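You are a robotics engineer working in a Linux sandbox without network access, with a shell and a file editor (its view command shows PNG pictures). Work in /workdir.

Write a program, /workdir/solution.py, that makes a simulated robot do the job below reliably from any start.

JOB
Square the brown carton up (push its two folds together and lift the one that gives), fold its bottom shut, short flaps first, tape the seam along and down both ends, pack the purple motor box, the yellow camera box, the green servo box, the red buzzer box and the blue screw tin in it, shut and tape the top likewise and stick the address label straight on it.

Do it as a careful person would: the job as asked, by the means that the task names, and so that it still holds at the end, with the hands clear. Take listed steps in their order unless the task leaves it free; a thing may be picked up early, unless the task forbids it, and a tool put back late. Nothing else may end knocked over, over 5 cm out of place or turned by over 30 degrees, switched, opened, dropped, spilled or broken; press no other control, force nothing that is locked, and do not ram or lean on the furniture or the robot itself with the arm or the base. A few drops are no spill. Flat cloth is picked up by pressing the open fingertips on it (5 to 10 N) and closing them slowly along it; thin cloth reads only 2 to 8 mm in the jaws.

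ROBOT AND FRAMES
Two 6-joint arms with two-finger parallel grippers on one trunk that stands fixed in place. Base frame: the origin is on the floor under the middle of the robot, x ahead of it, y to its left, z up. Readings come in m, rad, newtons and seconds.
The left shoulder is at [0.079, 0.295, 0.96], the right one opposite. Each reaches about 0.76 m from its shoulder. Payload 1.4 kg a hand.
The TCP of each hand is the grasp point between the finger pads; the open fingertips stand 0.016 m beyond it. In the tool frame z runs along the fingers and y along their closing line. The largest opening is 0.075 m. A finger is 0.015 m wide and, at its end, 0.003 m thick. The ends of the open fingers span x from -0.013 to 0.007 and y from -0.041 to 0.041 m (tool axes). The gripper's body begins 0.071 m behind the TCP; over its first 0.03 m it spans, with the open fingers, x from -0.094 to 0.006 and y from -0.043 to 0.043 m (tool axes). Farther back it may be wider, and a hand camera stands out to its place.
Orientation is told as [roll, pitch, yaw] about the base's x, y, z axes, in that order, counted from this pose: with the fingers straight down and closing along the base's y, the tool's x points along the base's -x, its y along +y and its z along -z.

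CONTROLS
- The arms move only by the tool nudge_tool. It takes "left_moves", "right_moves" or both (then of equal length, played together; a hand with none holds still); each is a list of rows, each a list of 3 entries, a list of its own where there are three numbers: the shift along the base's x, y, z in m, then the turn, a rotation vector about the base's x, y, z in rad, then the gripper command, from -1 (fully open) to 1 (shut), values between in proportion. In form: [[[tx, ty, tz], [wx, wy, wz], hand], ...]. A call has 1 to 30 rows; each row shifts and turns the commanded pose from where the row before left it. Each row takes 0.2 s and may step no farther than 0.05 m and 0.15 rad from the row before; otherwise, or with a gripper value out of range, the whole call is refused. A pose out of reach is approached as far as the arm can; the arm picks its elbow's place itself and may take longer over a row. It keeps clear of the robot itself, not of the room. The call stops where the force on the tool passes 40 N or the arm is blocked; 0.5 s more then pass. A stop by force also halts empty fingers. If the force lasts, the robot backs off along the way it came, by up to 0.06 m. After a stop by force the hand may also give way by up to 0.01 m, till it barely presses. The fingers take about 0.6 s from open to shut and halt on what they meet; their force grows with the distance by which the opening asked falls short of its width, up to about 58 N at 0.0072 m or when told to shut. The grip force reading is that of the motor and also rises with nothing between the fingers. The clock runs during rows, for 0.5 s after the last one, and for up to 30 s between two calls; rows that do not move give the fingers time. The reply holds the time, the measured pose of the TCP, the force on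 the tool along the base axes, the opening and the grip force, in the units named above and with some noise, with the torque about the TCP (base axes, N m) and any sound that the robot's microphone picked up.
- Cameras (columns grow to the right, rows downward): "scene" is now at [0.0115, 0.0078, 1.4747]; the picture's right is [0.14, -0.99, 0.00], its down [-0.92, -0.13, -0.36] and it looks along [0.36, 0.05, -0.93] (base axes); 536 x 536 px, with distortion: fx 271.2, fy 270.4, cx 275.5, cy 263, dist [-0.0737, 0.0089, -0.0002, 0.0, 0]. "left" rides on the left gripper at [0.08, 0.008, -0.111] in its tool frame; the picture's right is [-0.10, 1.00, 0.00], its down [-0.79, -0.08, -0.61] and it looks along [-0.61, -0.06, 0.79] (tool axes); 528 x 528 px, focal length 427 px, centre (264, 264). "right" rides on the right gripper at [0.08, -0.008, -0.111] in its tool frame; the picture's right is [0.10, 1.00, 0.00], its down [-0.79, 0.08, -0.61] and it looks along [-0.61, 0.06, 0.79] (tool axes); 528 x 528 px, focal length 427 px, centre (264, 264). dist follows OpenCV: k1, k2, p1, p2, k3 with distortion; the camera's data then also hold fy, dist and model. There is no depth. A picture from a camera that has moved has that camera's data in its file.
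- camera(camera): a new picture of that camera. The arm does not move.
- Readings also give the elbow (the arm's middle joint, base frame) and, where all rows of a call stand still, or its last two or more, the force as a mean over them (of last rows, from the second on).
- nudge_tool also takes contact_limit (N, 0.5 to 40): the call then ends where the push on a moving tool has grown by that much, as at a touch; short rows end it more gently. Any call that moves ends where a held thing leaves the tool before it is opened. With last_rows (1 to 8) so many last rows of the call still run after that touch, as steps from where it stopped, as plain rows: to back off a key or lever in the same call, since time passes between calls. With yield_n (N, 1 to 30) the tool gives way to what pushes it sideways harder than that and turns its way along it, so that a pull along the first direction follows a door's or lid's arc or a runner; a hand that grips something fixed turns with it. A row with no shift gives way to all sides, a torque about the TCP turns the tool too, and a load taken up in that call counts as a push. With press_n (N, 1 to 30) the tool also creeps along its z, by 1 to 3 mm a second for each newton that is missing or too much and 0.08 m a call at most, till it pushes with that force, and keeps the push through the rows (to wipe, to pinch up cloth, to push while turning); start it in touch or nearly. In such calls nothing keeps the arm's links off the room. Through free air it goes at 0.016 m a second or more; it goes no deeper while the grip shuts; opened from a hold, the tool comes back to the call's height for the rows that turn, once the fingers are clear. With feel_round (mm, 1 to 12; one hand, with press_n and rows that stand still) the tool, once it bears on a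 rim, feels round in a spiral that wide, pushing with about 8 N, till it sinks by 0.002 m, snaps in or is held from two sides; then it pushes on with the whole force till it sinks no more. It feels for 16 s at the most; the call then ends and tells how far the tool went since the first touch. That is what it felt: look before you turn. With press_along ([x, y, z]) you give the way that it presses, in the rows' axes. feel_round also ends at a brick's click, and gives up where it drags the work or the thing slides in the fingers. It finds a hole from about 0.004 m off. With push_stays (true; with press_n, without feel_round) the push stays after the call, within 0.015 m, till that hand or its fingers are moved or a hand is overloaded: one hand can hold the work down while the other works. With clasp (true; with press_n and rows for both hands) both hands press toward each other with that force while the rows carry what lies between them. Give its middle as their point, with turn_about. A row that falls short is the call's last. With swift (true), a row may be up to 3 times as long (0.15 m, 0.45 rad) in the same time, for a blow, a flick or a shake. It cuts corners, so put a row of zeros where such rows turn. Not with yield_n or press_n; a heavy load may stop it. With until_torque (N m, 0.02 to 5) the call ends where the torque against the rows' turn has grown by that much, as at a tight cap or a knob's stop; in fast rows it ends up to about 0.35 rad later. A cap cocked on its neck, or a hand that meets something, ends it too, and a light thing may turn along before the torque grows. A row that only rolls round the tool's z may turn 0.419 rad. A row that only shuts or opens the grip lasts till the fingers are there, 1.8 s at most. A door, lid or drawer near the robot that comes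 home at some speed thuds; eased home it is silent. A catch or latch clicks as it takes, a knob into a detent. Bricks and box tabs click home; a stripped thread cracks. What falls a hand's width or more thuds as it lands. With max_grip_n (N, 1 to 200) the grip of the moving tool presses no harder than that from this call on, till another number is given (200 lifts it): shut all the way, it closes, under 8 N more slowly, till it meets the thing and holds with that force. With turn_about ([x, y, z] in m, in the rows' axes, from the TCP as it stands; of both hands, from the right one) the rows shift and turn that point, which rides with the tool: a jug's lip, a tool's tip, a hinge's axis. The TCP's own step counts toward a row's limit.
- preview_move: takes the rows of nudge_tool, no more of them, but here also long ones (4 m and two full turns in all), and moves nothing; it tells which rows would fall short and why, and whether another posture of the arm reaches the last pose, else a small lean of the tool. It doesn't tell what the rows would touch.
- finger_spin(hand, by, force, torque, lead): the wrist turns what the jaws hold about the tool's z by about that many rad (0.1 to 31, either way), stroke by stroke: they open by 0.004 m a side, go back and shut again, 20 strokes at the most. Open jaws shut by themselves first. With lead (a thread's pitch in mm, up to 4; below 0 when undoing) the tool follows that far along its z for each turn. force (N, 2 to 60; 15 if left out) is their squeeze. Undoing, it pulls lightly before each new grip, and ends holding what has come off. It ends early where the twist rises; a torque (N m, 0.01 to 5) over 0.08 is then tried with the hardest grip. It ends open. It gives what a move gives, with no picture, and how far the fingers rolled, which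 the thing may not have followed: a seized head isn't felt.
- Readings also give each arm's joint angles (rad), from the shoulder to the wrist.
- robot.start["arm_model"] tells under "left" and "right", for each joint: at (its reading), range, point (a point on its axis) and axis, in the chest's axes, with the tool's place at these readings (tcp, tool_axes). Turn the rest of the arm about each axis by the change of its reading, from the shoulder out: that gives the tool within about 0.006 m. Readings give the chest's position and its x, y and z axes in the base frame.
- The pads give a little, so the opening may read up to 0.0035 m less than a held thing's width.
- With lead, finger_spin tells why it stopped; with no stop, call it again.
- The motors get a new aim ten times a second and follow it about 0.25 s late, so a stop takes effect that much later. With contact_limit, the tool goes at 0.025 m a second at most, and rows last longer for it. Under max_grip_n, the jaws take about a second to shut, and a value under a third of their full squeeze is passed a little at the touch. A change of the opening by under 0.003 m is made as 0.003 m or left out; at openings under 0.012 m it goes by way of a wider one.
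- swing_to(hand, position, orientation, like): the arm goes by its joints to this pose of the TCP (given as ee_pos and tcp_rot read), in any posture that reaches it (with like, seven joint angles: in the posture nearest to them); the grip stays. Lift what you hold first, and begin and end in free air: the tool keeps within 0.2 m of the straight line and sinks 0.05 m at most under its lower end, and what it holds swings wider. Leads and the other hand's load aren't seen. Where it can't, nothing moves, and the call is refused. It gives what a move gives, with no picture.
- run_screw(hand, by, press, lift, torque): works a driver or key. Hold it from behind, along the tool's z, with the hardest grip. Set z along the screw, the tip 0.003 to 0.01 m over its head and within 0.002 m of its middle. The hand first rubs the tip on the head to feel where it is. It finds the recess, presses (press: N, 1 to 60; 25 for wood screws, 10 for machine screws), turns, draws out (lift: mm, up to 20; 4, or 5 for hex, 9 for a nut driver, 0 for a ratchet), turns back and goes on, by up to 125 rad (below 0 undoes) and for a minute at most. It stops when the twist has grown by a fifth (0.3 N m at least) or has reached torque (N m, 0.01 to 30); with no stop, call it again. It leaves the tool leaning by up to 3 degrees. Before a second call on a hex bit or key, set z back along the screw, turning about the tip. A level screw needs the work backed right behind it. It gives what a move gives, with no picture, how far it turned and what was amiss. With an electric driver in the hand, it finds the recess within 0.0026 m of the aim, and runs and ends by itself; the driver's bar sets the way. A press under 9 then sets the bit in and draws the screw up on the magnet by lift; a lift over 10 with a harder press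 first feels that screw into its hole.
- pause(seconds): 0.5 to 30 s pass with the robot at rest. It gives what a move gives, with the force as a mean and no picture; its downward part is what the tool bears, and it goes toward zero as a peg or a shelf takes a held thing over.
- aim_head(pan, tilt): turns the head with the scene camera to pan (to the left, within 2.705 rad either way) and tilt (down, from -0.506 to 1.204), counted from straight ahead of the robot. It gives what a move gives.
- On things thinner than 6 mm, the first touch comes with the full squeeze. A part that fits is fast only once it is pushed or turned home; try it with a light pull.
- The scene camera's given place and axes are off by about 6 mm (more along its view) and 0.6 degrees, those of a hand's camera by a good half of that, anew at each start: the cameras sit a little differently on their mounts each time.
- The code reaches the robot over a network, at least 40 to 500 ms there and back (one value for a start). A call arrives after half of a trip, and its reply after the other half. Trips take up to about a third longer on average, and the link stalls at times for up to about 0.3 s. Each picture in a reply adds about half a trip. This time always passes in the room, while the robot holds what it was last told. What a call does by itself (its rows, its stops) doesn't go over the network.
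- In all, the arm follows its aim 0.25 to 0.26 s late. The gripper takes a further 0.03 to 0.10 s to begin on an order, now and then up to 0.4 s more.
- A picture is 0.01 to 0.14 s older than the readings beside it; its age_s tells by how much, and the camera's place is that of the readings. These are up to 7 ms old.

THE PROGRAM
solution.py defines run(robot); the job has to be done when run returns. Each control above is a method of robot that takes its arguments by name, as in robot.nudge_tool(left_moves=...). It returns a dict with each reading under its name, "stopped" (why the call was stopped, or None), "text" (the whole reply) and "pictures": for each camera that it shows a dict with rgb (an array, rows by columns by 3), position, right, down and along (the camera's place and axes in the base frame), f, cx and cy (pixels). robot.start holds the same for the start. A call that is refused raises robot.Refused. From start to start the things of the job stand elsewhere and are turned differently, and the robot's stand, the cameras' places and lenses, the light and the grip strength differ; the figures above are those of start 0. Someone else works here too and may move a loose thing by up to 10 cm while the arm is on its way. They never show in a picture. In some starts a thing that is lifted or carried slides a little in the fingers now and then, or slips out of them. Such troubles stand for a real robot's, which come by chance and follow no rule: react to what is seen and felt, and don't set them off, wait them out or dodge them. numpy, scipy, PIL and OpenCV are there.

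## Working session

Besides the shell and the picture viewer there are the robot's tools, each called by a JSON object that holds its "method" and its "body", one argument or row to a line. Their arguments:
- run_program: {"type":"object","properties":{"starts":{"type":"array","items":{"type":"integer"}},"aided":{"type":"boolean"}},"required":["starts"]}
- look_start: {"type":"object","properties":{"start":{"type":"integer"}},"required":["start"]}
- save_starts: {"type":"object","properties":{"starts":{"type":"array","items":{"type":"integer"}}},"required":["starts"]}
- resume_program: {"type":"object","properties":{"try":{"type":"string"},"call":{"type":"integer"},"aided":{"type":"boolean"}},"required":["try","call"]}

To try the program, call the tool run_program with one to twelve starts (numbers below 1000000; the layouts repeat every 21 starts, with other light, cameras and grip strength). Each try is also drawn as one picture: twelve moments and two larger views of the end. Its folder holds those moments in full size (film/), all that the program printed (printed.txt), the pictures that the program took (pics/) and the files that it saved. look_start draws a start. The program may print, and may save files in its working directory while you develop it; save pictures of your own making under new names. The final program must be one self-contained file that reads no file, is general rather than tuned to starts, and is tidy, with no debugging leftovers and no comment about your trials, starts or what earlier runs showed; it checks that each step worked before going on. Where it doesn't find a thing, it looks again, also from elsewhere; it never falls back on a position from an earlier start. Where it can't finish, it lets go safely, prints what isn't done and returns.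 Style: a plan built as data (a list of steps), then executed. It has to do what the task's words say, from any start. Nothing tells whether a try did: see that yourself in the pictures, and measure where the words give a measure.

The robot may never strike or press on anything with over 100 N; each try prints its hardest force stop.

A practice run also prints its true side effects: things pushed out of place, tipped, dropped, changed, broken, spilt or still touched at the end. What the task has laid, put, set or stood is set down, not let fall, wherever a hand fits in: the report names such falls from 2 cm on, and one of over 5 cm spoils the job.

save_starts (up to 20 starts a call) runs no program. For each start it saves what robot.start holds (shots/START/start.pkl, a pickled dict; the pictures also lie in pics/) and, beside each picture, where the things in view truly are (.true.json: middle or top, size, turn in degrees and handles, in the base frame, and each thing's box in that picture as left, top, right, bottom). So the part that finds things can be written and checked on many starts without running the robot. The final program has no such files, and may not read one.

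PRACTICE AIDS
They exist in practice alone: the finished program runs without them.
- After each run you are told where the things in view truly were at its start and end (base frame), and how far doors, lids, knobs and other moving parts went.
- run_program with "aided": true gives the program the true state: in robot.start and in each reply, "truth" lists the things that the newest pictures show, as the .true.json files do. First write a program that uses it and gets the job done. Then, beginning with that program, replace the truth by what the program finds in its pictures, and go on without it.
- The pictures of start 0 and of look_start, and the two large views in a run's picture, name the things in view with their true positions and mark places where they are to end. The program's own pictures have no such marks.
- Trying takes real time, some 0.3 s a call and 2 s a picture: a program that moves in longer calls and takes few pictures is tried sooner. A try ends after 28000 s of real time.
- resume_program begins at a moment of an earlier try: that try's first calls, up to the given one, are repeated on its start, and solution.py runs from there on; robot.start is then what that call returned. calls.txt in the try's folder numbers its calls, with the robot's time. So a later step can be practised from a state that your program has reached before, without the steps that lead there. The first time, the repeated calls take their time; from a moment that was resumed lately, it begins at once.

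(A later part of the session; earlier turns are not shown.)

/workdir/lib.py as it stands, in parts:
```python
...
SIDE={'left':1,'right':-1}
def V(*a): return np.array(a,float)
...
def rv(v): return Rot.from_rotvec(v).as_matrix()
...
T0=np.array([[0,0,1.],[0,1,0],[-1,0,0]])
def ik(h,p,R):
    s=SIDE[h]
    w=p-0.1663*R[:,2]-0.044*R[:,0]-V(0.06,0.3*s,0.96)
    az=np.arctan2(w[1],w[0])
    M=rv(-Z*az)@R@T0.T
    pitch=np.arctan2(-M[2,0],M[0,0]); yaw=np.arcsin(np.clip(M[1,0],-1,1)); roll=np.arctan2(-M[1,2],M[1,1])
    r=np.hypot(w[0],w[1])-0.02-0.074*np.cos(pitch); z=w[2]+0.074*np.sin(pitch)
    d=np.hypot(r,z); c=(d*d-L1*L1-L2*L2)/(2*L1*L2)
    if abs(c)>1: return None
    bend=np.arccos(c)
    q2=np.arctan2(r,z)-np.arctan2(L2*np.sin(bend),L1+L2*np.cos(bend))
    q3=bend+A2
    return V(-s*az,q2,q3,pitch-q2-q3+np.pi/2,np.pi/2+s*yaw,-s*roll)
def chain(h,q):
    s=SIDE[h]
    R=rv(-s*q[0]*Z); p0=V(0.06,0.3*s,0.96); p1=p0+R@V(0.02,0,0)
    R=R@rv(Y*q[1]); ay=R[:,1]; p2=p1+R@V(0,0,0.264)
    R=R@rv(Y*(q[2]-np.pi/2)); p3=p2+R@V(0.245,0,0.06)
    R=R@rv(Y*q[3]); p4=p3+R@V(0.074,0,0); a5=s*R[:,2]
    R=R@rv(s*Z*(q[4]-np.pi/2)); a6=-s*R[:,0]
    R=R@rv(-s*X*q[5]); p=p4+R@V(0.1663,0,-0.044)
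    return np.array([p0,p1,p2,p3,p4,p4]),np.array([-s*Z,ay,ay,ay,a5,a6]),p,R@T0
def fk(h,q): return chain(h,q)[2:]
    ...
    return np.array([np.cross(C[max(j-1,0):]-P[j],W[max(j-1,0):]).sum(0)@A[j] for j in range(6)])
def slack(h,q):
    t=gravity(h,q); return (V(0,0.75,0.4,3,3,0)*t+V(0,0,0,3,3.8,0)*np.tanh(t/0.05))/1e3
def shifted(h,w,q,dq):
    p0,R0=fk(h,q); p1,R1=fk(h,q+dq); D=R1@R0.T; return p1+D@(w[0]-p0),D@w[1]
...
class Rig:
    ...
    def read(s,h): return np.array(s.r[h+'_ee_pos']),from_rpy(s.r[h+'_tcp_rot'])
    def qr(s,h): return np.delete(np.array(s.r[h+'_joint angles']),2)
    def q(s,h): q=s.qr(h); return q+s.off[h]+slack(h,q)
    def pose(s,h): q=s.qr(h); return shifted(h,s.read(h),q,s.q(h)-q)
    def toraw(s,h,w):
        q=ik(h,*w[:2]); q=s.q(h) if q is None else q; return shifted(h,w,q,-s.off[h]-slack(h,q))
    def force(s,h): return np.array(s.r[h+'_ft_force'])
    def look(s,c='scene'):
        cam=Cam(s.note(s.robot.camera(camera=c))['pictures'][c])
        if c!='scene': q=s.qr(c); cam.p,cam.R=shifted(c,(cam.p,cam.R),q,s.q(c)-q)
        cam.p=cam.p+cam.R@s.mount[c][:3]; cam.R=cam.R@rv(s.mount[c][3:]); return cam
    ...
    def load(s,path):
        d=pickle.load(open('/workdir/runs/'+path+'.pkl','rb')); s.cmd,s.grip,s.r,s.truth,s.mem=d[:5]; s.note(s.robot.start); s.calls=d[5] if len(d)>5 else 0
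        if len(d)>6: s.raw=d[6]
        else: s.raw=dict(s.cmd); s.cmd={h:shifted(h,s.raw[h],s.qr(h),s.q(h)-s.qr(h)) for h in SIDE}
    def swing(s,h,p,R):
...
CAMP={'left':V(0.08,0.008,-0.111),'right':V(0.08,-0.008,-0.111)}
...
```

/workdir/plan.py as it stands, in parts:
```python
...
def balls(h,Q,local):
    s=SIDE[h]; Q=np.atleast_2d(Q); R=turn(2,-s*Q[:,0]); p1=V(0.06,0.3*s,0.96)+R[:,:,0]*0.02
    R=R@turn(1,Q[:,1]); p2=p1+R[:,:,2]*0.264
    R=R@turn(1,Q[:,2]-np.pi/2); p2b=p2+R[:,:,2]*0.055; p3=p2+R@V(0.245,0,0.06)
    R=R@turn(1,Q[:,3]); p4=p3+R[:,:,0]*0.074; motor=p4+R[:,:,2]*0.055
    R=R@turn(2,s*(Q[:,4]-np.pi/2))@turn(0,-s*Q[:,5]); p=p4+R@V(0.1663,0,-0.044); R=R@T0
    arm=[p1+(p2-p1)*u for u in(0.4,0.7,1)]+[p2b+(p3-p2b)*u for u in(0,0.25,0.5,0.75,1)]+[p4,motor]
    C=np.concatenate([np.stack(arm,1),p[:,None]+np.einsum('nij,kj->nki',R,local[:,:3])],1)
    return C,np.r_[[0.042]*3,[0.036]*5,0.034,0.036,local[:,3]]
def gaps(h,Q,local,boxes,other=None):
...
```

```bash
cd /workdir; cat prim.py; cat solution.py
```

```text
from plan import *
def flat(v): return unit(np.asarray(v)*V(1,1,0))
def azim(h,p): return flat(p-V(0.06,0.3*SIDE[h],0))
def st(g,keys=('LW','LB','RB','FB','BB')):
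    s=state(g); c,R=g.mem['carton']; return f"c={c.round(3)} yaw={np.degrees(np.arctan2(R[1,0],R[0,0])):.0f} up={R[2,2]:.2f} "+' '.join(w for w in s.split() if w[:2] in keys)
def box(g):
    c,R=g.mem['carton']; return c,flat(R[:,0])
def side(b,n):
    """hinge centre, outward normal, half depth for the side whose normal is nearest to n"""
    c,ex=b; ey=np.cross(Z,ex); k=np.argmax([n@v for v in (ex,-ex,ey,-ey)]); n=(ex,-ex,ey,-ey)[k]
    return c+n*(0.112 if k<2 else 0.0765)+Z*(0.042 if k<2 else 0.045),n
def least(h,fn,lo=0,hi=50,m=0.12):
    for pitch in range(lo,hi+1,2):
        if min(margin(h,*w[:2]) for w in fn(pitch))>m: return pitch
    raise Exception('unreachable')
class Servo:
    def __init__(s,g,h,lim=0.025,down=None): s.g,s.h,s.c,s.lim,s.down=g,h,np.zeros(3),lim,down
    def go(s,w,step=0.008,hold=0,gain=0.8,**kw):
        if s.down is not None: s.c[2]=min(s.c[2],-s.down)
        r=s.g.move(**{s.h:(w[0]+s.c,)+tuple(w[1:])},step=step,hold=hold,**kw); s.e=s.g.pose(s.h)[0]-w[0]; s.c=np.clip(s.c-gain*s.e,-s.lim,s.lim); return r
def pinchpose(h,H,n,along,pitch,z=0.056):
    m=np.cross(n,Z); P=H+m*along+Z*z; a=azim(h,P); m=m*np.sign(m@a)
    R=tool(-Z+m*np.tan(np.radians(pitch)),-m); return P,R
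def drag(g,h,n0,goal,along=0):
    b=box(g); H,n=side(b,n0); dyaw=np.degrees(np.arctan2(np.cross(b[1],goal[1])[2],b[1]@goal[1]))
    def path(pitch):
        P,R=pinchpose(h,H,n,along,pitch); c1=V(goal[0][0],goal[0][1],b[0][2])
        return [(P+Z*0.055,R)]+[(b[0]+(c1-b[0])*u+Rz(dyaw*u)@(P-b[0]),Rz(dyaw*u)@R) for u in np.linspace(0,1,7)]
    pitch=least(h,path,hi=60,m=0.06); W=path(pitch); print('drag pitch',pitch)
    goto(g,h,W[0],0.05); s=Servo(g,h); s.go(W[0]); s.go(W[1],step=0.015); g.hand(h,0)
    g.move(**{h:[(p+s.c,R) for p,R in W[2:]]},step=0.012,turn=0.08); s.go(W[-1]); s.go(W[-1]); g.hand(h,0.04)
    g.move(**{h:(g.cmd[h][0]-g.cmd[h][1][:,2]*0.055,None)}); print('dragged',st(g))
def lean(h,P,R,pitch): return rv(np.cross(azim(h,P),Z)*np.radians(pitch))@R
def bracepose(h,H,n,gap,along=0):
    m=np.cross(n,Z); m=m*np.sign(m@azim(h,H)); best=None
    for k in (0.8,0.55):
      for x in (-m,m):
        for fw in (0.1,0.4,0.7,1.0):
            w=at(H+m*along+n*(0.0015+gap)-Z*0.025,tool(-Z-n*k+m*fw,x),V(0,0,0.018)); mm=min(margin(h,*w),0.4)+0.01*k
            if best is None or mm>best[0]: best=(mm,w)
    return best[1]
def brace(g,k,n0,along=0,into=0.012):
    H,n=side(box(g),n0); w=bracepose(k,H,n,-into,along); goto(g,k,(w[0]+n*0.05,w[1]),0); g.move(**{k:w},step=0.015)
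def unbrace(g,k):
    p,R=g.cmd[k]; g.move(**{k:(p-0.04*flat(R[:,2])+Z*0.01,R)})
def jawpose(h,H,n,inb,z,w,pitch,along=-0.012):
    m=np.cross(n,Z); m=m*np.sign(m@azim(h,H)); R=tool(-Z+m*np.tan(np.radians(pitch)),-m)
    return at(H+m*along-n*(inb-w/2)+Z*z,R,V(-0.003,0,0.016))+(grip_for(w),)
def shortflap(g,h,n0,r=0.058):
    brace(g,OTHER[h],-n0,-0.012); print('braced',st(g)); H,n=side(box(g),n0)
    def J(inb,z,w=0.075): return jawpose(h,H,n,inb,z,w,least(h,lambda p:[jawpose(h,H,n,inb,z,w,p)],m=0.06))
    def A(a): a=np.radians(a); return J(r*np.sin(a)-0.005*np.cos(a),r*np.cos(a)+0.002*np.sin(a))
    goto(g,h,J(-0.035,r),0.075); s=Servo(g,h,lim=0.02); s.go(J(-0.02,r))
    for a in range(0,111,10):
        s.go(A(a))
        if a%30==0 and a: print(a,g.force(h),(s.e*1000).round(),(s.c*1000).round(),st(g))
    for a in [(0.045,-0.02,0.055),(0.03,-0.02,0.035),(0.013,-0.02,0.02)]: s.go(J(*a))
    s.go(J(0.003,-0.02,0),hold=3); print('squeezed',g.r[h+'_opening'],st(g))
    s.go(J(0.05,-0.02,0.075),hold=1); g.move(**{h:[J(0.05,0.03)]}); print('creased',st(g)); unbrace(g,OTHER[h])
def park(g,h):
    s=SIDE[h]; goto(g,h,(V(0.36,0.36*s,1.03),Ry(-25)@DOWN))
def longflap(g,h,n0,r=0.058,dwell=0):
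    park(g,h); brace(g,OTHER[h],-n0); print('braced',st(g)); H,n=side(box(g),n0); m=np.cross(n,Z); m=m*np.sign(m@azim(h,H))
    def J(inb,z):
        P=H-n*inb+Z*z; d=unit(azim(h,H)-0.7*n); f=lambda p:at(P,tool(-Z+d*np.tan(np.radians(p)),-m),V(-0.003,0,0.016)); return f(least(h,lambda p:[f(p)],lo=16,hi=60,m=0.08))
    def A(a,gap=0): a=np.radians(a); return J(r*np.sin(a)-(0.005+gap)*np.cos(a),r*np.cos(a)+(0.002+gap)*np.sin(a))
    goto(g,h,J(-0.035,r),0); s=Servo(g,h,lim=0.022); s.go(J(-0.02,r))
    for a in range(0,91,10):
        s.go(A(a))
        if a%30==0 and a: print(a,g.force(h),(s.e*1000).round(),(s.c*1000).round(),st(g))
    s.go(A(95)); print(95,g.force(h),(s.e*1000).round(),(s.c*1000).round(),st(g))
    if dwell: g.note(g.robot.pause(seconds=dwell))
    g.move(**{h:[A(70,0.01),A(50,0.015),J(0.03,0.08)]}); print('folded',st(g)); unbrace(g,OTHER[h])
GUN=np.array([(u,-0.016,0,0.02) for u in(-0.14,-0.11,-0.08,-0.05)]+[(0.036+0.03*np.cos(a),0.008+0.03*np.sin(a),0,0.034) for a in np.arange(6)*np.pi/3]+[(u,v,w,0.014) for u,v in((0.144,-0.053),(0.134,-0.035),(0.11,-0.04)) for w in(-0.016,0.016)])
def hold_gun(g,G,gp):
    g.mem['gun_held']=True; g.mem['load']={'right':np.c_[(GUN[:,:3]-gp)@G,GUN[:,3]]}; g.mem.update(G=G,gp=gp)
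def drop_gun(g): g.mem['gun_held']=False; g.mem['load']={}
def take_gun(g):
    h='right'; g.look(); t=g.truth['red tape gun']; c=np.array(t['centre']); Rg=Rz(t['yaw']); g.mem['gun_home']=(c,Rg)
    gp=V(-0.062,-0.016,-0.002); G=graspR(20,1); P=c+Rg@gp
    goto(g,h,(P+Z*0.07,Rg@G),0.06); s=Servo(g,h); s.go((P+Z*0.05,Rg@G),step=0.02); s.go((P,Rg@G),step=0.02); g.hand(h,0); hold_gun(g,G,gp)
    Rg=Rz(73); c=V(0.48,-0.325,0.769)-Rg@V(0.036,0.008,0); P2=c+Rg@gp
    g.move(right=[(P+Z*0.09,None),(P2+Z*0.09,Rg@G)]); g.move(right=[(P2+Z*0.004,Rg@G)],hold=2,step=0.015)
    g.hand(h,0.06); drop_gun(g); g.move(right=(P2+Z*0.12,None)); g.look(); t=g.truth['red tape gun']
    c=np.array(t['centre']); Rg=Rz(t['yaw']); G=graspR(20,-1); gp=V(-0.058,-0.016,-0.004); P=c+Rg@gp
    goto(g,h,(P+Z*0.07,Rg@G),0.06); s=Servo(g,h); s.go((P+Z*0.05,Rg@G),step=0.02); s.go((P,Rg@G),step=0.02); g.hand(h,0); hold_gun(g,G,gp)
    g.move(right=(P+Z*0.12,None),step=0.02); g.show(h)
def both(g,S,W,step=0.008,gain=0.8,**kw):
    r=g.move(**{h:(W[h][0]+S[h].c,)+tuple(W[h][1:]) for h in W},step=step,**kw)
    for h in W: s=S[h]; s.e=g.pose(h)[0]-W[h][0]; s.c=np.clip(s.c-gain*s.e,-s.lim,s.lim)
    return r
def longpose(h,b,nl,inb,z):
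    H,n=side(b,nl*SIDE[h]); m=np.cross(n,Z); m=m*np.sign(m@X); P=H-n*inb+Z*z
    f=lambda p:at(P,tool(-Z-n*0.65+m*np.tan(np.radians(p)),-m),V(-0.003,0,0.016)); return f(least(h,lambda p:[f(p)],hi=60,m=0.1))
def longflaps(g,nl,r=0.058,dwell=0):
    b=box(g); J=lambda inb,z:{h:longpose(h,b,nl,inb,z) for h in SIDE}
    def A(a,gap=0): a=np.radians(a); return J(r*np.sin(a)-(0.004+gap)*np.cos(a),r*np.cos(a)+(0.002+gap)*np.sin(a))
    for h in SIDE: goto(g,h,J(-0.04,r)[h],0)
    S={h:Servo(g,h,lim=0.025) for h in SIDE}; both(g,S,J(-0.02,r))
    for a in range(0,91,10):
        both(g,S,A(a))
        if a%30==0 and a: print(a,*[(g.force(h),(S[h].e*1000).round(),(S[h].c*1000).round()) for h in SIDE],st(g))
    both(g,S,A(94)); print(st(g))
    if dwell: g.note(g.robot.pause(seconds=dwell))
    g.move(**{h:[A(70,0.01)[h],A(50,0.015)[h],J(0.0,0.08)[h]] for h in SIDE}); print('folded',st(g))
ROLLER=V(0.144,-0.053,0)
def gunpose(g,P,t,e):
    Rg=gunR(t,e); return P+Rg@(g.mem['gp']-ROLLER),Rg@g.mem['G']
def roller(g):
    p,R=g.pose('right'); return p+R@g.mem['G'].T@(ROLLER-g.mem['gp'])
def holdpose(c,t,s,z,pitch=30,w=0.05):
    return at(c+t*s+Z*z,tool(-Z-t*np.tan(np.radians(pitch)),t),V(0.003,0,0.016))+(grip_for(w),)
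def local(g,P,t): c=g.mem['carton'][0]; return (V((P-c)@t,(P-c)@np.cross(Z,t),(P-c)[2])*1000).round(1)
def regun(g,cam='right'):
    g.look(cam); cg,Rg=gun_true(g.truth['red tape gun']); p,R=g.pose('right'); hold_gun(g,Rg.T@R,Rg.T@(p-cg))
def vantage(g,h,target,d,dist,n=400,keep=0.03):
    rng=np.random.default_rng(0); C=[]; q0=g.q(h)
    for k in range(n):
        dd=unit(unit(d)+rng.normal(0,0.25,3)*rng.random()); ds=dist*np.exp(rng.normal(0,0.12)); w=aimpose(h,target,dd,ds,x=rng.normal(0,1,3),up=0.2)
        if margin(h,*w)>0.1: C.append((np.arccos(min(1,dd@unit(d)))*3+abs(np.log(ds/dist))*3+np.linalg.norm((ik(h,*w)-q0)*WEIGHT),w))
    for cost,w in sorted(C,key=lambda a:a[0]):
        if gaps(h,ik(h,*w),local_of(g,h,0.075),truth_boxes(g),other_of(g,h)).min()>keep: return w
def peek(g,h,target,d,dist):
    w=vantage(g,h,target,d,dist)
    if w is None: print('no vantage'); return
    goto(g,h,w,0.075); return g.look(h)
SOFT=1/V(400,700,340,11,11.5,12)
def wrench(h,q,r,F): return jac(h,q).T@np.r_[F,np.cross(r,F)]
def loaded(g,w,F=np.zeros(3)):
    """command that makes the gun rest at pose w while the roller is pushed with F"""
    h='right'; q=ik(h,*w); M=w[1]@g.mem['G'].T
    dq=V(0.02,0.0067,0.0148,0.461,0.491,0.762)*wrench(h,q,M@V(0.002,0.008,0.047),-Z)+SOFT*wrench(h,q,M@(ROLLER-g.mem['gp']),F)
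    return fk(h,q-dq)
class Roll:
    def __init__(s,g,c,t): s.g,s.c,s.t,s.b=g,c,t,np.zeros(3)
    def go(s,S,z,e,a=None,F=0,gain=0.6,**kw):
        n=np.zeros(3) if a is None else s.t*np.sin(np.radians(a))+Z*np.cos(np.radians(a)); P=s.c+s.t*S+Z*z
        s.g.move(right=loaded(s.g,gunpose(s.g,P+s.b,s.t,e),n*F),step=0.008,turn=0.05,**kw); s.e=roller(s.g)-P; s.b=np.clip(s.b-gain*(s.e-n*(n@s.e)),-0.015,0.015)
def sidehold(g,c,t):
    """left fingertip pose on the top, clear of the gun's way"""
    n=np.cross(t,Z); Q=[ik('right',*gunpose(g,c+t*s+Z*(0.0475+z),t,e)) for s,z,e in[(0,.011,65),(.05,.011,55),(.11,.011,42),(.124,-.055,40),(.13,-.055,60),(.145,-.055,74)]]
    C,r=balls('right',[q for q in Q if q is not None],local_of(g,'right')); oth=(C.reshape(-1,3),np.tile(r,len(C))); cand=[]
    for s in(-0.06,-0.03,0):
        for pitch in(30,40,50):
            for az in range(-100,1,20):
                for roll in range(0,360,30):
                    w=at(c+t*s+n*0.062+Z*0.0475,tool(-Z+Rz(az)@-t*np.tan(np.radians(pitch)),Rz(roll)@t),V(0,0,0.018))
                    if min(margin('left',*w),margin('left',w[0]+Z*0.03,w[1]))>0.1: cand.append((ik('left',*w),w,(s,pitch,az,roll)))
    gp=gaps('left',[a[0] for a in cand],hand_balls('left',0),[(c,np.c_[t,-n,Z],V(.113,.078,.046))],oth)
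    sc=np.where(gp[:,0]>-0.003,np.minimum(gp[:,1],0.06),-1)-0.02*np.array([np.linalg.norm((a[0]-g.q('left'))*WEIGHT) for a in cand]); i=sc.argmax(); print('sidehold',cand[i][2],gp[i]); return cand[i][1]
def pressed(h,w,F,r=V(0,0,0.018)):
    q=ik(h,*w[:2]); return fk(h,q-SOFT*wrench(h,q,w[1]@r,F))+tuple(w[2:])
import sys; sys.path.insert(0,'/workdir')
from prim import *
def run(robot):
    g=Rig(robot); g.load('058_start4/a'); c,t=box(g); regun(g); r=Roll(g,c,t)
    def info(tag): print(tag,local(g,roller(g),t),(r.b*1000).round(),st(g,()))
    g.hand("left",0); w=sidehold(g,c,t); goto(g,'left',(w[0]+Z*0.03,w[1]),0); g.move(left=w,step=0.01); g.move(left=pressed('left',w,Z*8),step=0.004,turn=0.03,hold=2); g.show('left'); print(g.pose('left')[0]-w[0]); g.save('a')
    for S,e in((0.03,62),(0.055,54),(0.08,47),(0.10,42)): r.go(S,0.0595,e,0,2.5); info(S)
    r.go(0.11,0.0595,40,0,2); info(0)
    for a in(20,45,70,90): r.go(0.112+0.012*np.sin(np.radians(a)),0.047+0.012*np.cos(np.radians(a)),38,a,2); info(a)
    for k,z in enumerate((0.04,0.03,0.02,0.01,0,-0.01)): r.go(0.124,z,38,90,3); info(z)
    g.save('b')
    for e in(46,54,60,68,76): r.go(0.124+max(0,e-55)*0.0012,-0.01,e,90,2); info(e)
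    p,R=g.cmd['right']; g.move(right=[(p+t*0.05,R),(p+t*0.05+Z*0.09,R)],step=0.01)
    g.move(left=(w[0]+Z*0.03,w[1])); goto(g,'right',gunpose(g,V(0.5,-0.3,0.9),t,50)); print(st(g)); g.save('c')
```

View /workdir/start0/pics/000_scene.png

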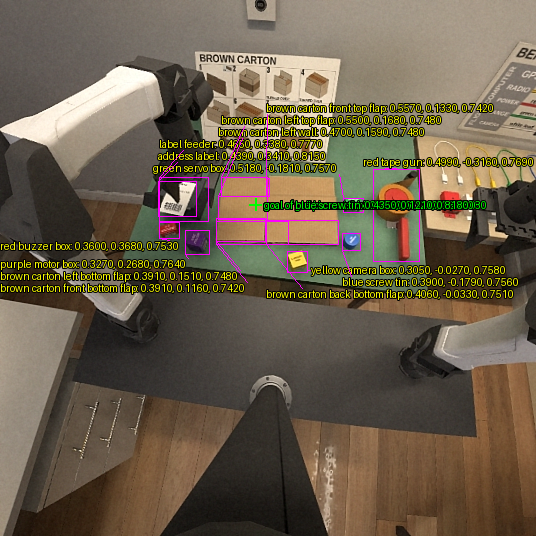

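```bash
cd /workdir; cat ba.py t11.py t18.py ov.py see.py; cat shots/4/pics/*scene*.true.json | head -c 3500; ls runs/064_start4 runs/064_start4/film
```

```text
from lib import *
from scipy.sparse import coo_matrix
from scipy.sparse.csgraph import connected_components
SIFT=cv2.SIFT_create(nfeatures=900,contrastThreshold=0.03,enable_precise_upscale=True)
def hand_mask(cam,h):
    m=np.full(cam.rgb.shape[:2],255,np.uint8)
    if h!='scene':
        s=25*SIDE[h]*0
        for poly in ([(0,330),(135,195),(170,195),(170,390),(360,390),(360,185),(395,185),(528,330),(528,528),(0,528)],): cv2.fillPoly(m,[np.array(poly)],0)
    return m
def features(cam,h):
    g=cv2.cvtColor(cam.rgb,cv2.COLOR_RGB2GRAY); g=np.clip(g*(230/np.percentile(g,99)),0,255).astype(np.uint8)
    k,d=SIFT.detectAndCompute(g,hand_mask(cam,h)); uv=np.array([a.pt for a in k]); d=np.sqrt(d/d.sum(1,keepdims=True))
    r=cam.ray(uv)@cam.R; return r[:,:2],d.astype(np.float32),np.array([a.size for a in k])
def match(A,B,ca,cb):
    S=A[1]@B[1].T; j=S.argmax(1); i=np.arange(len(j)); top=np.partition(S,-2,axis=1)[:,-2:]
    ok=(S.argmax(0)[j]==i)&(1-top[:,1]<0.64*(1-top[:,0])); i,j=i[ok],j[ok]
    if len(i)<10: return None
    ra=np.c_[A[0][i],np.ones(len(i))]@ca.R.T; rb=np.c_[B[0][j],np.ones(len(j))]@cb.R.T
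    H,inl=cv2.findHomography(A[0][i],B[0][j],cv2.RANSAC,2.0/427)
    if H is None or inl.sum()<12: return None
    inl=inl[:,0]>0; return i[inl],j[inl]
def tracks(F,cams):
    off=np.cumsum([0]+[len(f[0]) for f in F]); E=[]
    for a in range(len(F)):
        for b in range(a):
            m=match(F[a],F[b],cams[a],cams[b])
            if m is not None: E.append(np.c_[m[0]+off[a],m[1]+off[b]])
    E=np.vstack(E); n,lab=connected_components(coo_matrix((np.ones(len(E)),E.T),shape=(off[-1],)*2),directed=False)
    pic=np.repeat(np.arange(len(F)),np.diff(off)); xy=np.vstack([f[0] for f in F]); sz=np.concatenate([f[2] for f in F])
    keep=np.bincount(lab)[lab]>=4; lab=np.unique(lab[keep],return_inverse=True)[1]
    return pic[keep],lab,xy[keep],sz[keep]
def triangulate(P,R,pic,lab,xy):
    r=np.einsum('nij,nj->ni',R[pic],np.c_[xy,np.ones(len(xy))]); r/=np.linalg.norm(r,axis=1)[:,None]; M=np.eye(3)-r[:,:,None]*r[:,None]
    n=lab.max()+1; A=np.zeros((n,3,3)); b=np.zeros((n,3)); np.add.at(A,lab,M); np.add.at(b,lab,np.einsum('nij,nj->ni',M,P[pic]))
    return np.linalg.solve(A+1e-9*np.eye(3),b[...,None])[...,0],np.linalg.eigvalsh(A)[:,0]
def skew(v):
    S=np.zeros(v.shape[:-1]+(3,3)); S[...,0,1],S[...,0,2],S[...,1,2]=-v[...,2],v[...,1],-v[...,0]; return S-np.swapaxes(S,-1,-2)
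def reduced(P,R,Xp,pic,lab,xy,f,scale,sig):
    """normal equations over per-picture (shift, turn) with the points eliminated"""
    d=Xp[lab]-P[pic]; c=np.einsum('nji,nj->ni',R[pic],d); z=np.maximum(c[:,2],0.02); e=(c[:,:2]/z[:,None]-xy)*f[pic,None]; en=np.linalg.norm(e,axis=1)
    w=1/(1+(en/scale)**2)/sig**2; Jc=np.zeros((len(z),2,3)); Jc[:,0,0]=Jc[:,1,1]=1/z; Jc[:,:,2]=-c[:,:2]/z[:,None]**2
    JX=Jc@np.swapaxes(R[pic],1,2)*f[pic,None,None]; JP=np.concatenate([-JX,JX@skew(d)],2); N,n=len(P),len(Xp)
    T=lambda A:np.swapaxes(A,1,2)*w[:,None,None]
    U=np.zeros((N,6,6)); Vv=np.zeros((n,3,3))+np.eye(3)*10; W=np.zeros((N,n,6,3)); gp=np.zeros((N,6)); gx=np.zeros((n,3))
    np.add.at(U,pic,T(JP)@JP); np.add.at(Vv,lab,T(JX)@JX); np.add.at(W,(pic,lab),T(JP)@JX); np.add.at(gp,pic,(T(JP)@e[...,None])[...,0]); np.add.at(gx,lab,(T(JX)@e[...,None])[...,0])
    Vi=np.linalg.inv(Vv); Wf=W.transpose(0,2,1,3).reshape(6*N,3*n); Yf=(W@Vi).transpose(0,2,1,3).reshape(6*N,3*n)
    S=-Yf@Wf.T
    for i in range(N): S[6*i:6*i+6,6*i:6*i+6]+=U[i]
    return S,gp.ravel()-Yf@gx.ravel(),lambda dp:-(Vi@(gx+(dp@Wf).reshape(n,3))[...,None])[...,0],en
from ba import *
import time,sys
D,AM=pickle.load(open('runs/053_start4/cal.pkl','rb')); t0=time.time()
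cams=[d[1] for d in D]; F=[features(d[1],d[0]) for d in D]; print('feat',time.time()-t0,np.median([len(f[0]) for f in F]))
pic,lab,xy,sz=tracks(F,cams); print('tracks',lab.max()+1,len(lab),time.time()-t0); print(np.bincount(pic))
P0=np.array([c.p for c in cams]); R0=np.array([c.R for c in cams]); P,R=P0.copy(),R0.copy(); f=np.array([c.K[0,0] for c in cams])
Xp,q=triangulate(P,R,pic,lab,xy); ok=(q>0.1)[lab]; pic,xy,sz=pic[ok],xy[ok],sz[ok]; lab=np.unique(lab[ok],return_inverse=True)[1]; Xp,q=triangulate(P,R,pic,lab,xy); print(len(Xp))
pri=np.tile(np.r_[[1/0.012**2]*3,[1/0.05**2]*3],len(P))
for sc in (30,15,8,4,2,1,1,0.7,0.7,0.7,0.7,0.7,0.7):
    S,g,back,en=reduced(P,R,Xp,pic,lab,xy,f,sc,max(0.5,sc/2)*np.ones(len(lab))); x=np.c_[P-P0,logr(R@np.swapaxes(R0,1,2))].ravel()
    dp=-np.linalg.solve(S+np.diag(pri),g+pri*x); Xp=Xp+back(dp); dp=dp.reshape(-1,6); P=P+dp[:,:3]; R=rv(dp[:,3:])@R; print(sc,np.median(en).round(2),(en<1).mean().round(2),end='; ')
pickle.dump((P,R,Xp,pic,lab,xy,f),open('v/ba53.pkl','wb'))
C=np.linalg.inv(S+np.diag(pri)); print()
for i in list(range(1,14))+list(range(40,50))+[0,-1,-2,-3,-4,-5]: print(D[i][0][0],((P-P0)[i]*1000).round(1),np.degrees(logr(R[i]@R0[i].T)).round(2),(np.sqrt(np.diag(C)).reshape(-1,6)[i]*1000).round(1))
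from ba import *
from t10 import observe,sres,moved,COL
D,AM=pickle.load(open('runs/053_start4/cal.pkl','rb')); P,R,Xp,pic,lab,xy,f=pickle.load(open('v/ba53.pkl','rb')); n1=len(D)
S1,g,back,en=reduced(P,R,Xp,pic,lab,xy,f,0.7,0.5*np.ones(len(lab)))
xh=np.c_[P-[d[1].p for d in D],logr(R@np.swapaxes([d[1].R for d in D],1,2))].ravel(); b1=S1@xh-g
D=D+pickle.load(open('runs/052_start4/cal.pkl','rb'))[0]; N=len(D); P0=np.array([d[1].p for d in D]); R0=np.array([d[1].R for d in D])
T=[t for t in D[n1][2] if 'size' in t and 'centre' in t]; O=[observe(d[1],T) for d in D]
def Jq(h,q,pc): Pj,A,p,Rt=chain(h,q); return np.vstack([np.cross(A,pc-Pj).T,A.T])
def build(extra,x=None,anchor=True):
    cols=[];sig=[];names=[]
    def add(name,blocks,s):
        k=len(s); M=np.zeros((N,6,k))
        for i,B in blocks: M[i]=B
        cols.append(M.reshape(6*N,k)); sig.extend(s); names.append((name,k))
    def mount(i): Z3=np.zeros((3,3)); return np.block([[R0[i],Z3],[Z3,R0[i]]])
    def rigid(i,o): return np.block([[np.eye(3),-skew(P0[i]-o)],[np.zeros((3,3)),np.eye(3)]])
    add('scene',[(i,mount(i)) for i in range(N) if D[i][0]=='scene'],[.006]*3+[.008]*3)
    if 'world' in extra: add('world',[(i,rigid(i,V(0,0,0.96))) for i in range(N)],[.01]*6)
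    for h in SIDE:
        I=[i for i in range(N) if D[i][0]==h]; add(h[0]+' mount',[(i,mount(i)) for i in I],[.003]*3+[.005]*3)
        add(h[0]+' off',[(i,Jq(h,D[i][3],P0[i])) for i in I],[.04]*6)
        add(h[0]+' grav',[(i,Jq(h,D[i][3],P0[i])*gravity(h,D[i][3])) for i in I],[1e-5,.002,.002,.005,.01,.01])
        add(h[0]+' play',[(i,Jq(h,D[i][3],P0[i])*np.tanh(gravity(h,D[i][3])/0.05)) for i in I],[1e-5,1e-5,1e-5,.004,.004,1e-5])
        if 'base' in extra: add(h[0]+' base',[(i,rigid(i,V(0.06,0.3*SIDE[h],0.96))) for i in I],[.006]*6)
        if 'scale' in extra: add(h[0]+' scale',[(i,Jq(h,D[i][3],P0[i])*(D[i][3]-V(0,0.3,1.3,0.5,1.57,0))) for i in I],[.02]*6)
        if 'len' in extra:
            def L(i): Pj,A,p,Rt=chain(h,D[i][3]); return np.vstack([np.array([unit(Pj[k+1]-Pj[k]) for k in range(4)]).T,np.zeros((3,4))])
            add(h[0]+' len',[(i,L(i)) for i in I],[.004]*4)
    for i in range(N):
        if D[i][0]!='scene': add(i,[(i,Jq(D[i][0],D[i][3],P0[i]))],[0.002]*6)
    A=np.hstack(cols)*sig; x=np.zeros((N,6))
    for sc in(15,8,4,2,1.5):
        S=np.zeros((6*N,6*N)); b=np.zeros(6*N); S[:6*n1,:6*n1]=S1; b[:6*n1]=b1; c0=0; allr=[]
        for i in range(N):
            if not O[i] or not anchor: continue
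            fn=lambda y:(lambda r:(r-r.mean(1,keepdims=True)*0.8).ravel())(sres(moved(D[i][1],y),O[i]).reshape(-1,12)); r=fn(x[i]); J=np.array([(fn(x[i]+e*1e-4)-r)/1e-4 for e in np.eye(6)]).T; w=1/(1+(r/sc)**2)/max(sc,2.5)**2
            y=J@x[i]-r; S[6*i:6*i+6,6*i:6*i+6]+=J.T*w@J; b[6*i:6*i+6]+=J.T*w@y; allr.append(r)
        H=A.T@S@A+np.eye(A.shape[1]); u=np.linalg.solve(H,A.T@b); x=(A@u).reshape(N,6)
    d=x[:n1].ravel()-xh; r=np.concatenate(allr); print(extra,'sfm',round(d@S1@d+2*d@g),'prior',round(u@u),'sil',np.log(1+(r/1.5)**2).sum().round(),np.median(abs(r)).round(2),'logdet',np.linalg.slogdet(H)[1].round())
    th=u*sig; sd=np.sqrt(np.diag(np.linalg.inv(H)))*sig; k=0
    for nm,c in names:
        if isinstance(nm,str) and 'play' not in nm: print('   ',nm,(th[k:k+c]*1000).round(1),(sd[k:k+c]*1000).round(1) if nm in('world',) else '')
        k+=c
for e in([],['world'],['base'],['len'],['world','len','scale']): build(e)
from prim import *
class G(Rig):
    def __init__(s,path): s.cmd,s.grip,s.r,s.truth,s.mem=pickle.load(open('/workdir/runs/'+path+'.pkl','rb'))[:5]
EDG=[(i,j) for i in range(8) for j in range(i) if bin(i^j).count('1')==1]
SG=np.array([[(i>>k&1)*2-1 for k in range(3)] for i in range(8)])
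class View:
    def __init__(s,cam,crop=None,k=4):
        s.cam=cam if isinstance(cam,Cam) else load_cam(cam); s.k=k; x,y,w=crop or (0,0,s.cam.rgb.shape[0]); s.o=V(x,y)
        s.im=(255*(cv2.resize(s.cam.rgb[y:y+w,x:x+w,::-1],None,fx=k,fy=k,interpolation=cv2.INTER_CUBIC)/255.)**0.65).astype(np.uint8)
    def px(s,P): return np.round((s.cam.project(P)-s.o+0.5)*s.k-0.5).astype(np.int32)
    def line(s,P,col=(0,255,255),closed=False): cv2.polylines(s.im,[s.px(np.array(P))],closed,col,1)
    def box(s,b,col=(255,0,255)):
        P=b[0]+(SG*b[2])@b[1].T
        for i,j in EDG: s.line(P[[i,j]],col)
    def hand(s,p,R,w=0):
        for k in(-1,1): s.line(p+np.array([[0.007,k*w/2,-0.07],[0.007,k*w/2,0.016],[-0.013,k*w/2,0.016],[-0.094,k*w/2,-0.06]])@R.T)
        s.box((p+R@V(0.088,0,-0.122),R,V(.011,.011,.011)),(0,255,0))
def out(*v): cv2.imwrite('/workdir/v/a.png',np.hstack([a.im for a in v]))
def fixed(path,g=None):
    cam=load_cam(path); c=path[:-4].split('_')[-1]; d=json.load(open(path[:-4]+'.json'))
    if c!='scene':
        a=CAMA[c]; Rc=Rot.align_vectors([a,unit([-0.79,-0.08*SIDE[c],-0.61])],[Z,Y])[0].as_matrix(); R=cam.R@Rc.T; q=ik(c,cam.p-R@CAMP[c],R); cam.p,cam.R=shifted(c,(cam.p,cam.R),q,OFF4[c]+slack(c,q))
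    cam.p=cam.p+cam.R@MOUNT4[c][:3]; cam.R=cam.R@rv(MOUNT4[c][3:]); return cam
"""see.py [run] cols size sel...: montage of a run's pics; scene pics are cropped to the table. sel: index ranges a:b or globs"""
import sys,glob,cv2,numpy as np,os
a=sys.argv[1:]; run=sorted(glob.glob('/workdir/runs/*'))[-1]
if '_' in a[0] or len(a[0])==3: run=glob.glob('/workdir/runs/'+a.pop(0)+'*')[0]
cols,size=int(a[0]),int(a[1]); P=sorted(glob.glob(run+'/pics/*.png')); F=[]
for s in a[2:]:
    if ':' in s: F+=P[slice(*[int(x) if x else None for x in s.split(':')])]
    else: F+=sorted(glob.glob(f'{run}/pics/{s}.png'))or sorted(glob.glob(f'{run}/{s}.png'))or sorted(glob.glob(f'{run}/{s}'))
ims=[]
for f in F:
    im=cv2.imread(f)
    if 'scene' in os.path.basename(f) and '/pics/' in f: x,y,w=[int(v) for v in os.environ.get('CROP','150,80,250').split(',')]; im=im[y:y+w,x:x+w]
    im=cv2.resize(im,(size,size*im.shape[0]//im.shape[1]),interpolation=cv2.INTER_CUBIC if im.shape[1]<size else cv2.INTER_AREA); im=(255*(im/255.)**float(os.environ.get('GAM',0.7))).astype(np.uint8)
    cv2.putText(im,os.path.basename(f)[:-4],(3,14),0,0.5,(0,255,255),1); ims.append(im)
H=max(i.shape[0] for i in ims); ims=[np.pad(i,((0,H-i.shape[0]),(0,0),(0,0))) for i in ims]; ims+=[ims[0]*0]*(-len(ims)%cols)
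cv2.imwrite('/workdir/v/a.png',np.vstack([np.hstack(ims[i:i+cols]) for i in range(0,len(ims),cols)])); print(run,len(P),'pics')
{"time_s": 0.0, "things": [{"name": "brown carton", "centre": [0.453, 0.122, 0.742], "size": [0.22, 0.091, 0.004], "yaw": -90.0, "tilt": 0, "foot_top_z": [0.74, 0.743]}, {"name": "purple motor box", "centre": [0.457, 0.342, 0.764], "size": [0.045, 0.045, 0.048], "yaw": 11.0, "tilt": 0, "foot_top_z": [0.74, 0.788], "box": [198, 262, 216, 281]}, {"name": "brown carton inside", "top": [0.414, 0.122, 0.818], "size": [0.208, 0.138], "yaw": -90.0}, {"name": "yellow camera box", "centre": [0.638, -0.199, 0.758], "size": [0.042, 0.042, 0.036], "yaw": -35.0, "tilt": 0, "foot_top_z": [0.74, 0.776], "box": [360, 242, 378, 261]}, {"name": "green servo box", "centre": [0.503, -0.2, 0.757], "size": [0.05, 0.03, 0.034], "yaw": -158.0, "tilt": 0, "foot_top_z": [0.74, 0.774], "box": [362, 274, 379, 294]}, {"name": "red buzzer box", "centre": [0.374, 0.324, 0.753], "size": [0.052, 0.028, 0.026], "yaw": 97.0, "tilt": 0, "foot_top_z": [0.74, 0.766], "box": [195, 289, 215, 301]}, {"name": "blue screw tin", "centre": [0.631, -0.108, 0.756], "size": [0.044, 0.044, 0.032], "yaw": -2.0, "tilt": 0, "foot_top_z": [0.74, 0.772], "box": [336, 243, 351, 257]}, {"name": "address label", "centre": [0.608, 0.371, 0.815], "size": [0.076, 0.114, 0.0], "yaw": -114.0, "tilt": 0, "foot_top_z": [0.814, 0.816]}, {"name": "brown carton left bottom flap", "centre": [0.373, 0.157, 0.748], "handles": [[0.344, 0.133, 0.749]], "moves": "turns", "axis": [0.0, -1.0, 0.03], "pivot": [0.412, 0.157, 0.748], "now": 0.0, "shut_open": [90.0, 0.0], "box": [230, 291, 280, 319]}, {"name": "brown carton front bottom flap", "centre": [0.37, 0.122, 0.742], "handles": [[0.34, 0.157, 0.742]], "moves": "turns",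 "axis": [0.0, 1.0, 0.0], "pivot": [0.408, 0.122, 0.742], "now": 0.0, "shut_open": [90.0, 0.0], "box": [230, 299, 298, 325]}, {"name": "brown carton left wall", "centre": [0.453, 0.157, 0.748], "moves": "turns", "axis": [-1.0, 0.0, 0.0], "pivot": [0.454, 0.082, 0.749], "now": 2.0, "shut_open": [90.0, 0.0], "box": [235, 270, 285, 296]}, {"name": "brown carton left top flap", "centre": [0.533, 0.158, 0.748], "handles": [[0.563, 0.158, 0.748]], "moves": "turns", "axis": [0.0, 1.0, -0.03], "pivot": [0.495, 0.157, 0.748], "now": 0.0, "shut_open": [90.0, 0.0], "box": [243, 253, 287, 274]}, {"name": "red tape gun", "centre": [0.534, -0.318, 0.769], "size": [0.307, 0.125, 0.058], "yaw": 3.0, "tilt": 0, "foot_top_z": [0.74, 0.798], "handles": [[0.441, -0.339, 0.769]], "box": [384, 240, 426, 326]}, {"name": "brown carton front top flap", "centre": [0.537, 0.122, 0.742], "handles": [[0.567, 0.123, 0.742]], "moves": "turns", "axis": [0.0, -1.0, 0.0], "pivot": [0.499, 0.122, 0.742], "now": 0.0, "shut_open": [90.0, 0.0], "box": [253, 253, 289, 274]}, {"name": "brown carton back bottom flap", "centre": [0.37, -0.028, 0.751], "handles": [[0.341, -0.064, 0.751]], "moves": "turns", "axis": [0.0, -1.0, 0.0], "pivot": [0.408, -0.028, 0.751], "now": 0.0, "shut_open": [90.0, 0.0], "box": [277, 298, 349, 331]}, {"name": "brown carton back wall", "centre": [0.454, -0.028, 0.751], "moves": "turns", "axis": [-1.0, 0.0, 0.0], "pivot": [0.455, -0.138, 0.749], "now": 178.0, "shut_open": [90.0, 0.0], "box": [280, 273, 351, 309]}]}runs/064_start4:
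a.pkl
b.pkl
c.pkl
calls.txt
film
film.png
pics
printed.txt
solution.py

runs/064_start4/film:
00_323s.png
01_337s.png
02_341s.png
03_343s.png
04_345s.png
05_347s.png
06_350s.png
07_352s.png
08_355s.png
09_357s.png
10_360s.png
11_369s.png
```

```bash
cd /workdir; python - <<'E'
import re
s=open('lib.py').read()
s=s.replace("def ik(h,p,R):\n    s=SIDE[h]\n","""BASE={}
def set_base(h,b): Rb=rv(b[3:]); o=V(0.06,0.3*SIDE[h],0.96); BASE[h]=(o+b[:3]-Rb@o,Rb)
set_base('left',V(8.4,1.1,-0.5,1.2,-5.2,0.1)/1e3); set_base('right',V(11.4,0.2,1.8,-6.9,-25.9,0)/1e3)
def tobase(h,w): t,Rb=BASE[h]; return t+Rb@w[0],Rb@w[1]
def unbase(h,w): t,Rb=BASE[h]; return Rb.T@(w[0]-t),Rb.T@w[1]
def ik(h,p,R):
    s=SIDE[h]; p,R=unbase(h,(p,R))
""")
s=s.replace("    return np.array([p0,p1,p2,p3,p4,p4]),np.array([-s*Z,ay,ay,ay,a5,a6]),p,R@T0","    t,Rb=BASE[h]; return t+np.array([p0,p1,p2,p3,p4,p4])@Rb.T,np.array([-s*Z,ay,ay,ay,a5,a6])@Rb.T,t+Rb@p,Rb@R@T0")
s=re.sub(r"OFF4=.*\n","OFF4={'left':V(-5,1.8,-0.9,32.3,-9.7,13.8)/1e3,'right':V(0,20.3,9.1,29.7,0.9,-20.5)/1e3}\n",s,1)
s=re.sub(r"MOUNT4=.*\n","MOUNT4={'left':V(1.8,1.8,-2.5,-3.5,-1.7,-2.3)/1e3,'right':V(-1.5,-2.1,0.4,2.1,5.4,4.5)/1e3,'scene':V(-8.4,2.3,-5.5,-5.7,-6.1,8.2)/1e3}\n",s,1)
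s=s.replace("V(0,0.75,0.4,3,3,0)*t","GRAV*t").replace("def slack(h,q):","GRAV=V(0,0.75,0.4,8,9,0)\ndef slack(h,q):")
s=s.replace("return shifted(h,s.read(h),q,s.q(h)-q)\n","return shifted(h,tobase(h,s.read(h)),q,s.q(h)-q)\n")
s=s.replace("return shifted(h,w,q,-s.off[h]-slack(h,q))","return unbase(h,shifted(h,w,q,-s.off[h]-slack(h,q)))")
s=s.replace("cam.p,cam.R=shifted(c,(cam.p,cam.R),q,s.q(c)-q)","cam.p,cam.R=shifted(c,tobase(c,(cam.p,cam.R)),q,s.q(c)-q)")
s=s.replace("""        if len(d)>6: s.raw=d[6]
        else: s.raw=dict(s.cmd); s.cmd={h:shifted(h,s.raw[h],s.qr(h),s.q(h)-s.qr(h)) for h in SIDE}""","""        s.raw=d[6] if len(d)>6 else dict(s.cmd); s.cmd={h:shifted(h,tobase(h,s.raw[h]),s.qr(h),s.q(h)-s.qr(h)) for h in SIDE}""")
open('lib.py','w').write(s)
s=open('plan.py').read()
s=s.replace("    return C,np.r_[[0.042]*3","    return BASE[h][0]+C@BASE[h][1].T,np.r_[[0.042]*3")
open('plan.py','w').write(s)
s=open('ov.py').read()
s=s.replace("R=cam.R@Rc.T; q=ik(c,cam.p-R@CAMP[c],R); cam.p,cam.R=shifted(c,(cam.p,cam.R),q","cam.p,cam.R=tobase(c,(cam.p,cam.R)); R=cam.R@Rc.T; q=ik(c,cam.p-R@CAMP[c],R); cam.p,cam.R=shifted(c,(cam.p,cam.R),q")
open('ov.py','w').write(s)
E
grep -n "BASE\|tobase" lib.py plan.py ov.py | cut -c1-150; cat runs/064_start4/printed.txt | cut -c1-200; python see.py 064 4 400 'film/0[3-9]*' 'film/1*'
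```

```text
lib.py:22:BASE={}
lib.py:23:def set_base(h,b): Rb=rv(b[3:]); o=V(0.06,0.3*SIDE[h],0.96); BASE[h]=(o+b[:3]-Rb@o,Rb)
lib.py:25:def tobase(h,w): t,Rb=BASE[h]; return t+Rb@w[0],Rb@w[1]
lib.py:26:def unbase(h,w): t,Rb=BASE[h]; return Rb.T@(w[0]-t),Rb.T@w[1]
lib.py:48:    t,Rb=BASE[h]; return t+np.array([p0,p1,p2,p3,p4,p4])@Rb.T,np.array([-s*Z,ay,ay,ay,a5,a6])@Rb.T,t+Rb@p,Rb@R@T0
lib.py:101:    def pose(s,h): q=s.qr(h); return shifted(h,tobase(h,s.read(h)),q,s.q(h)-q)
lib.py:107:        if c!='scene': q=s.qr(c); cam.p,cam.R=shifted(c,tobase(c,(cam.p,cam.R)),q,s.q(c)-q)
lib.py:113:        s.raw=d[6] if len(d)>6 else dict(s.cmd); s.cmd={h:shifted(h,tobase(h,s.raw[h]),s.qr(h),s.q(h)-s.qr(h)) for h in SIDE}
plan.py:22:    return BASE[h][0]+C@BASE[h][1].T,np.r_[[0.042]*3,[0.036]*5,0.034,0.036,local[:,3]]
ov.py:22:        a=CAMA[c]; Rc=Rot.align_vectors([a,unit([-0.79,-0.08*SIDE[c],-0.61])],[Z,Y])[0].as_matrix(); cam.p,cam.R=tobase(c,(cam.p,cam.R)); R=c
sidehold (0, 50, -60, 60) [-0.003   0.0143]
 t=332.9 left p=[0.5203 0.0845 0.9119] err=[-0.7 -3.9 10.5] rot=[-3.2  1.2  0. ] F=[ 4.1 -0.6  4.9] T=[-0.11, 0.09, 0.0] open=0.0 g=27.3
[ 0.0024  0.0066 -0.0084]
CHECKPOINT a call 283 clock 332.9
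  SOUND heard rip
0.03 [29.5 -4.  60.7] [-1. -2.  0.] c=[0.486 0.011 0.861] yaw=149 up=-1.00 
  SOUND heard rip, rip
0.055 [54.8  0.1 62.6] [-1. -2.  0.] c=[0.486 0.011 0.861] yaw=149 up=-1.00 
0.08 [80.2  0.8 62.9] [-1. -1.  0.] c=[0.486 0.01  0.861] yaw=149 up=-1.00 
0.1 [98.8  0.3 64.3] [-2. -1.  0.] c=[0.486 0.011 0.861] yaw=149 up=-1.00 
0 [112.2  -0.   63.1] [-0. -1.  0.] c=[0.486 0.011 0.861] yaw=149 up=-1.00 
  SOUND heard snap, rip
20 [124.3   3.9  48.1] [ 6. -3.  2.] c=[0.486 0.01  0.861] yaw=149 up=-1.00 
45 [122.    1.4  49.1] [ 9. -3.  5.] c=[0.486 0.01  0.861] yaw=149 up=-1.00 
70 [120.3  -1.5  51.8] [ 8. -3.  4.] c=[0.486 0.01  0.861] yaw=149 up=-1.00 
90 [115.1  -3.6  56.8] [ 7. -5. -2.] c=[0.486 0.01  0.861] yaw=149 up=-1.00 
0.04 [112.2  -8.2  56.6] [  5.  -9. -12.] c=[0.487 0.01  0.861] yaw=150 up=-1.00 
0.03 [111.  -12.4  54.7] [  1. -15. -15.] c=[0.492 0.009 0.861] yaw=150 up=-1.00 
0.02 [115.7 -13.8  53.8] [ -4. -15. -15.] c=[0.492 0.009 0.861] yaw=150 up=-1.00 
0.01 [117.2 -16.4  53. ] [ -9. -15. -15.] c=[0.493 0.009 0.861] yaw=150 up=-1.00 
0 [123.3   9.8   4.5] [ -7. -11. -15.] c=[0.493 0.008 0.861] yaw=151 up=-1.00 
-0.01 [123.4  22.5 -21.9] [-0.  0. -8.] c=[0.493 0.008 0.861] yaw=151 up=-1.00 
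CHECKPOINT b call 313 clock 352.8
46 [123.2   1.8 -14. ] [-0.  0. -5.] c=[0.493 0.008 0.861] yaw=151 up=-1.00 
  SOUND heard snap
54 [124.9  -4.8  -8.5] [-2. -3. -6.] c=[0.493 0.008 0.861] yaw=151 up=-1.00 
60 [129.   -5.7  -6.1] [-4. -6. -9.] c=[0.493 0.008 0.861] yaw=151 up=-1.00 
68 [136.   -6.5  -5.4] [ -6. -10. -11.] c=[0.493 0.008 0.861] yaw=151 up=-1.00 
76 [146.1  -9.5  -3.2] [-10. -15. -15.] c=[0.493 0.008 0.861] yaw=151 up=-1.00 
c=[0.493 0.008 0.861] yaw=151 up=-1.00 LW=90 BB=88 LB=92 RB=93 FB=88
CHECKPOINT c call 327 clock 368.4
/workdir/runs/064_start4 23 pics<stdin>:12: DeprecationWarning: 'count' is passed as positional argument
<stdin>:13: DeprecationWarning: 'count' is passed as positional argument
```

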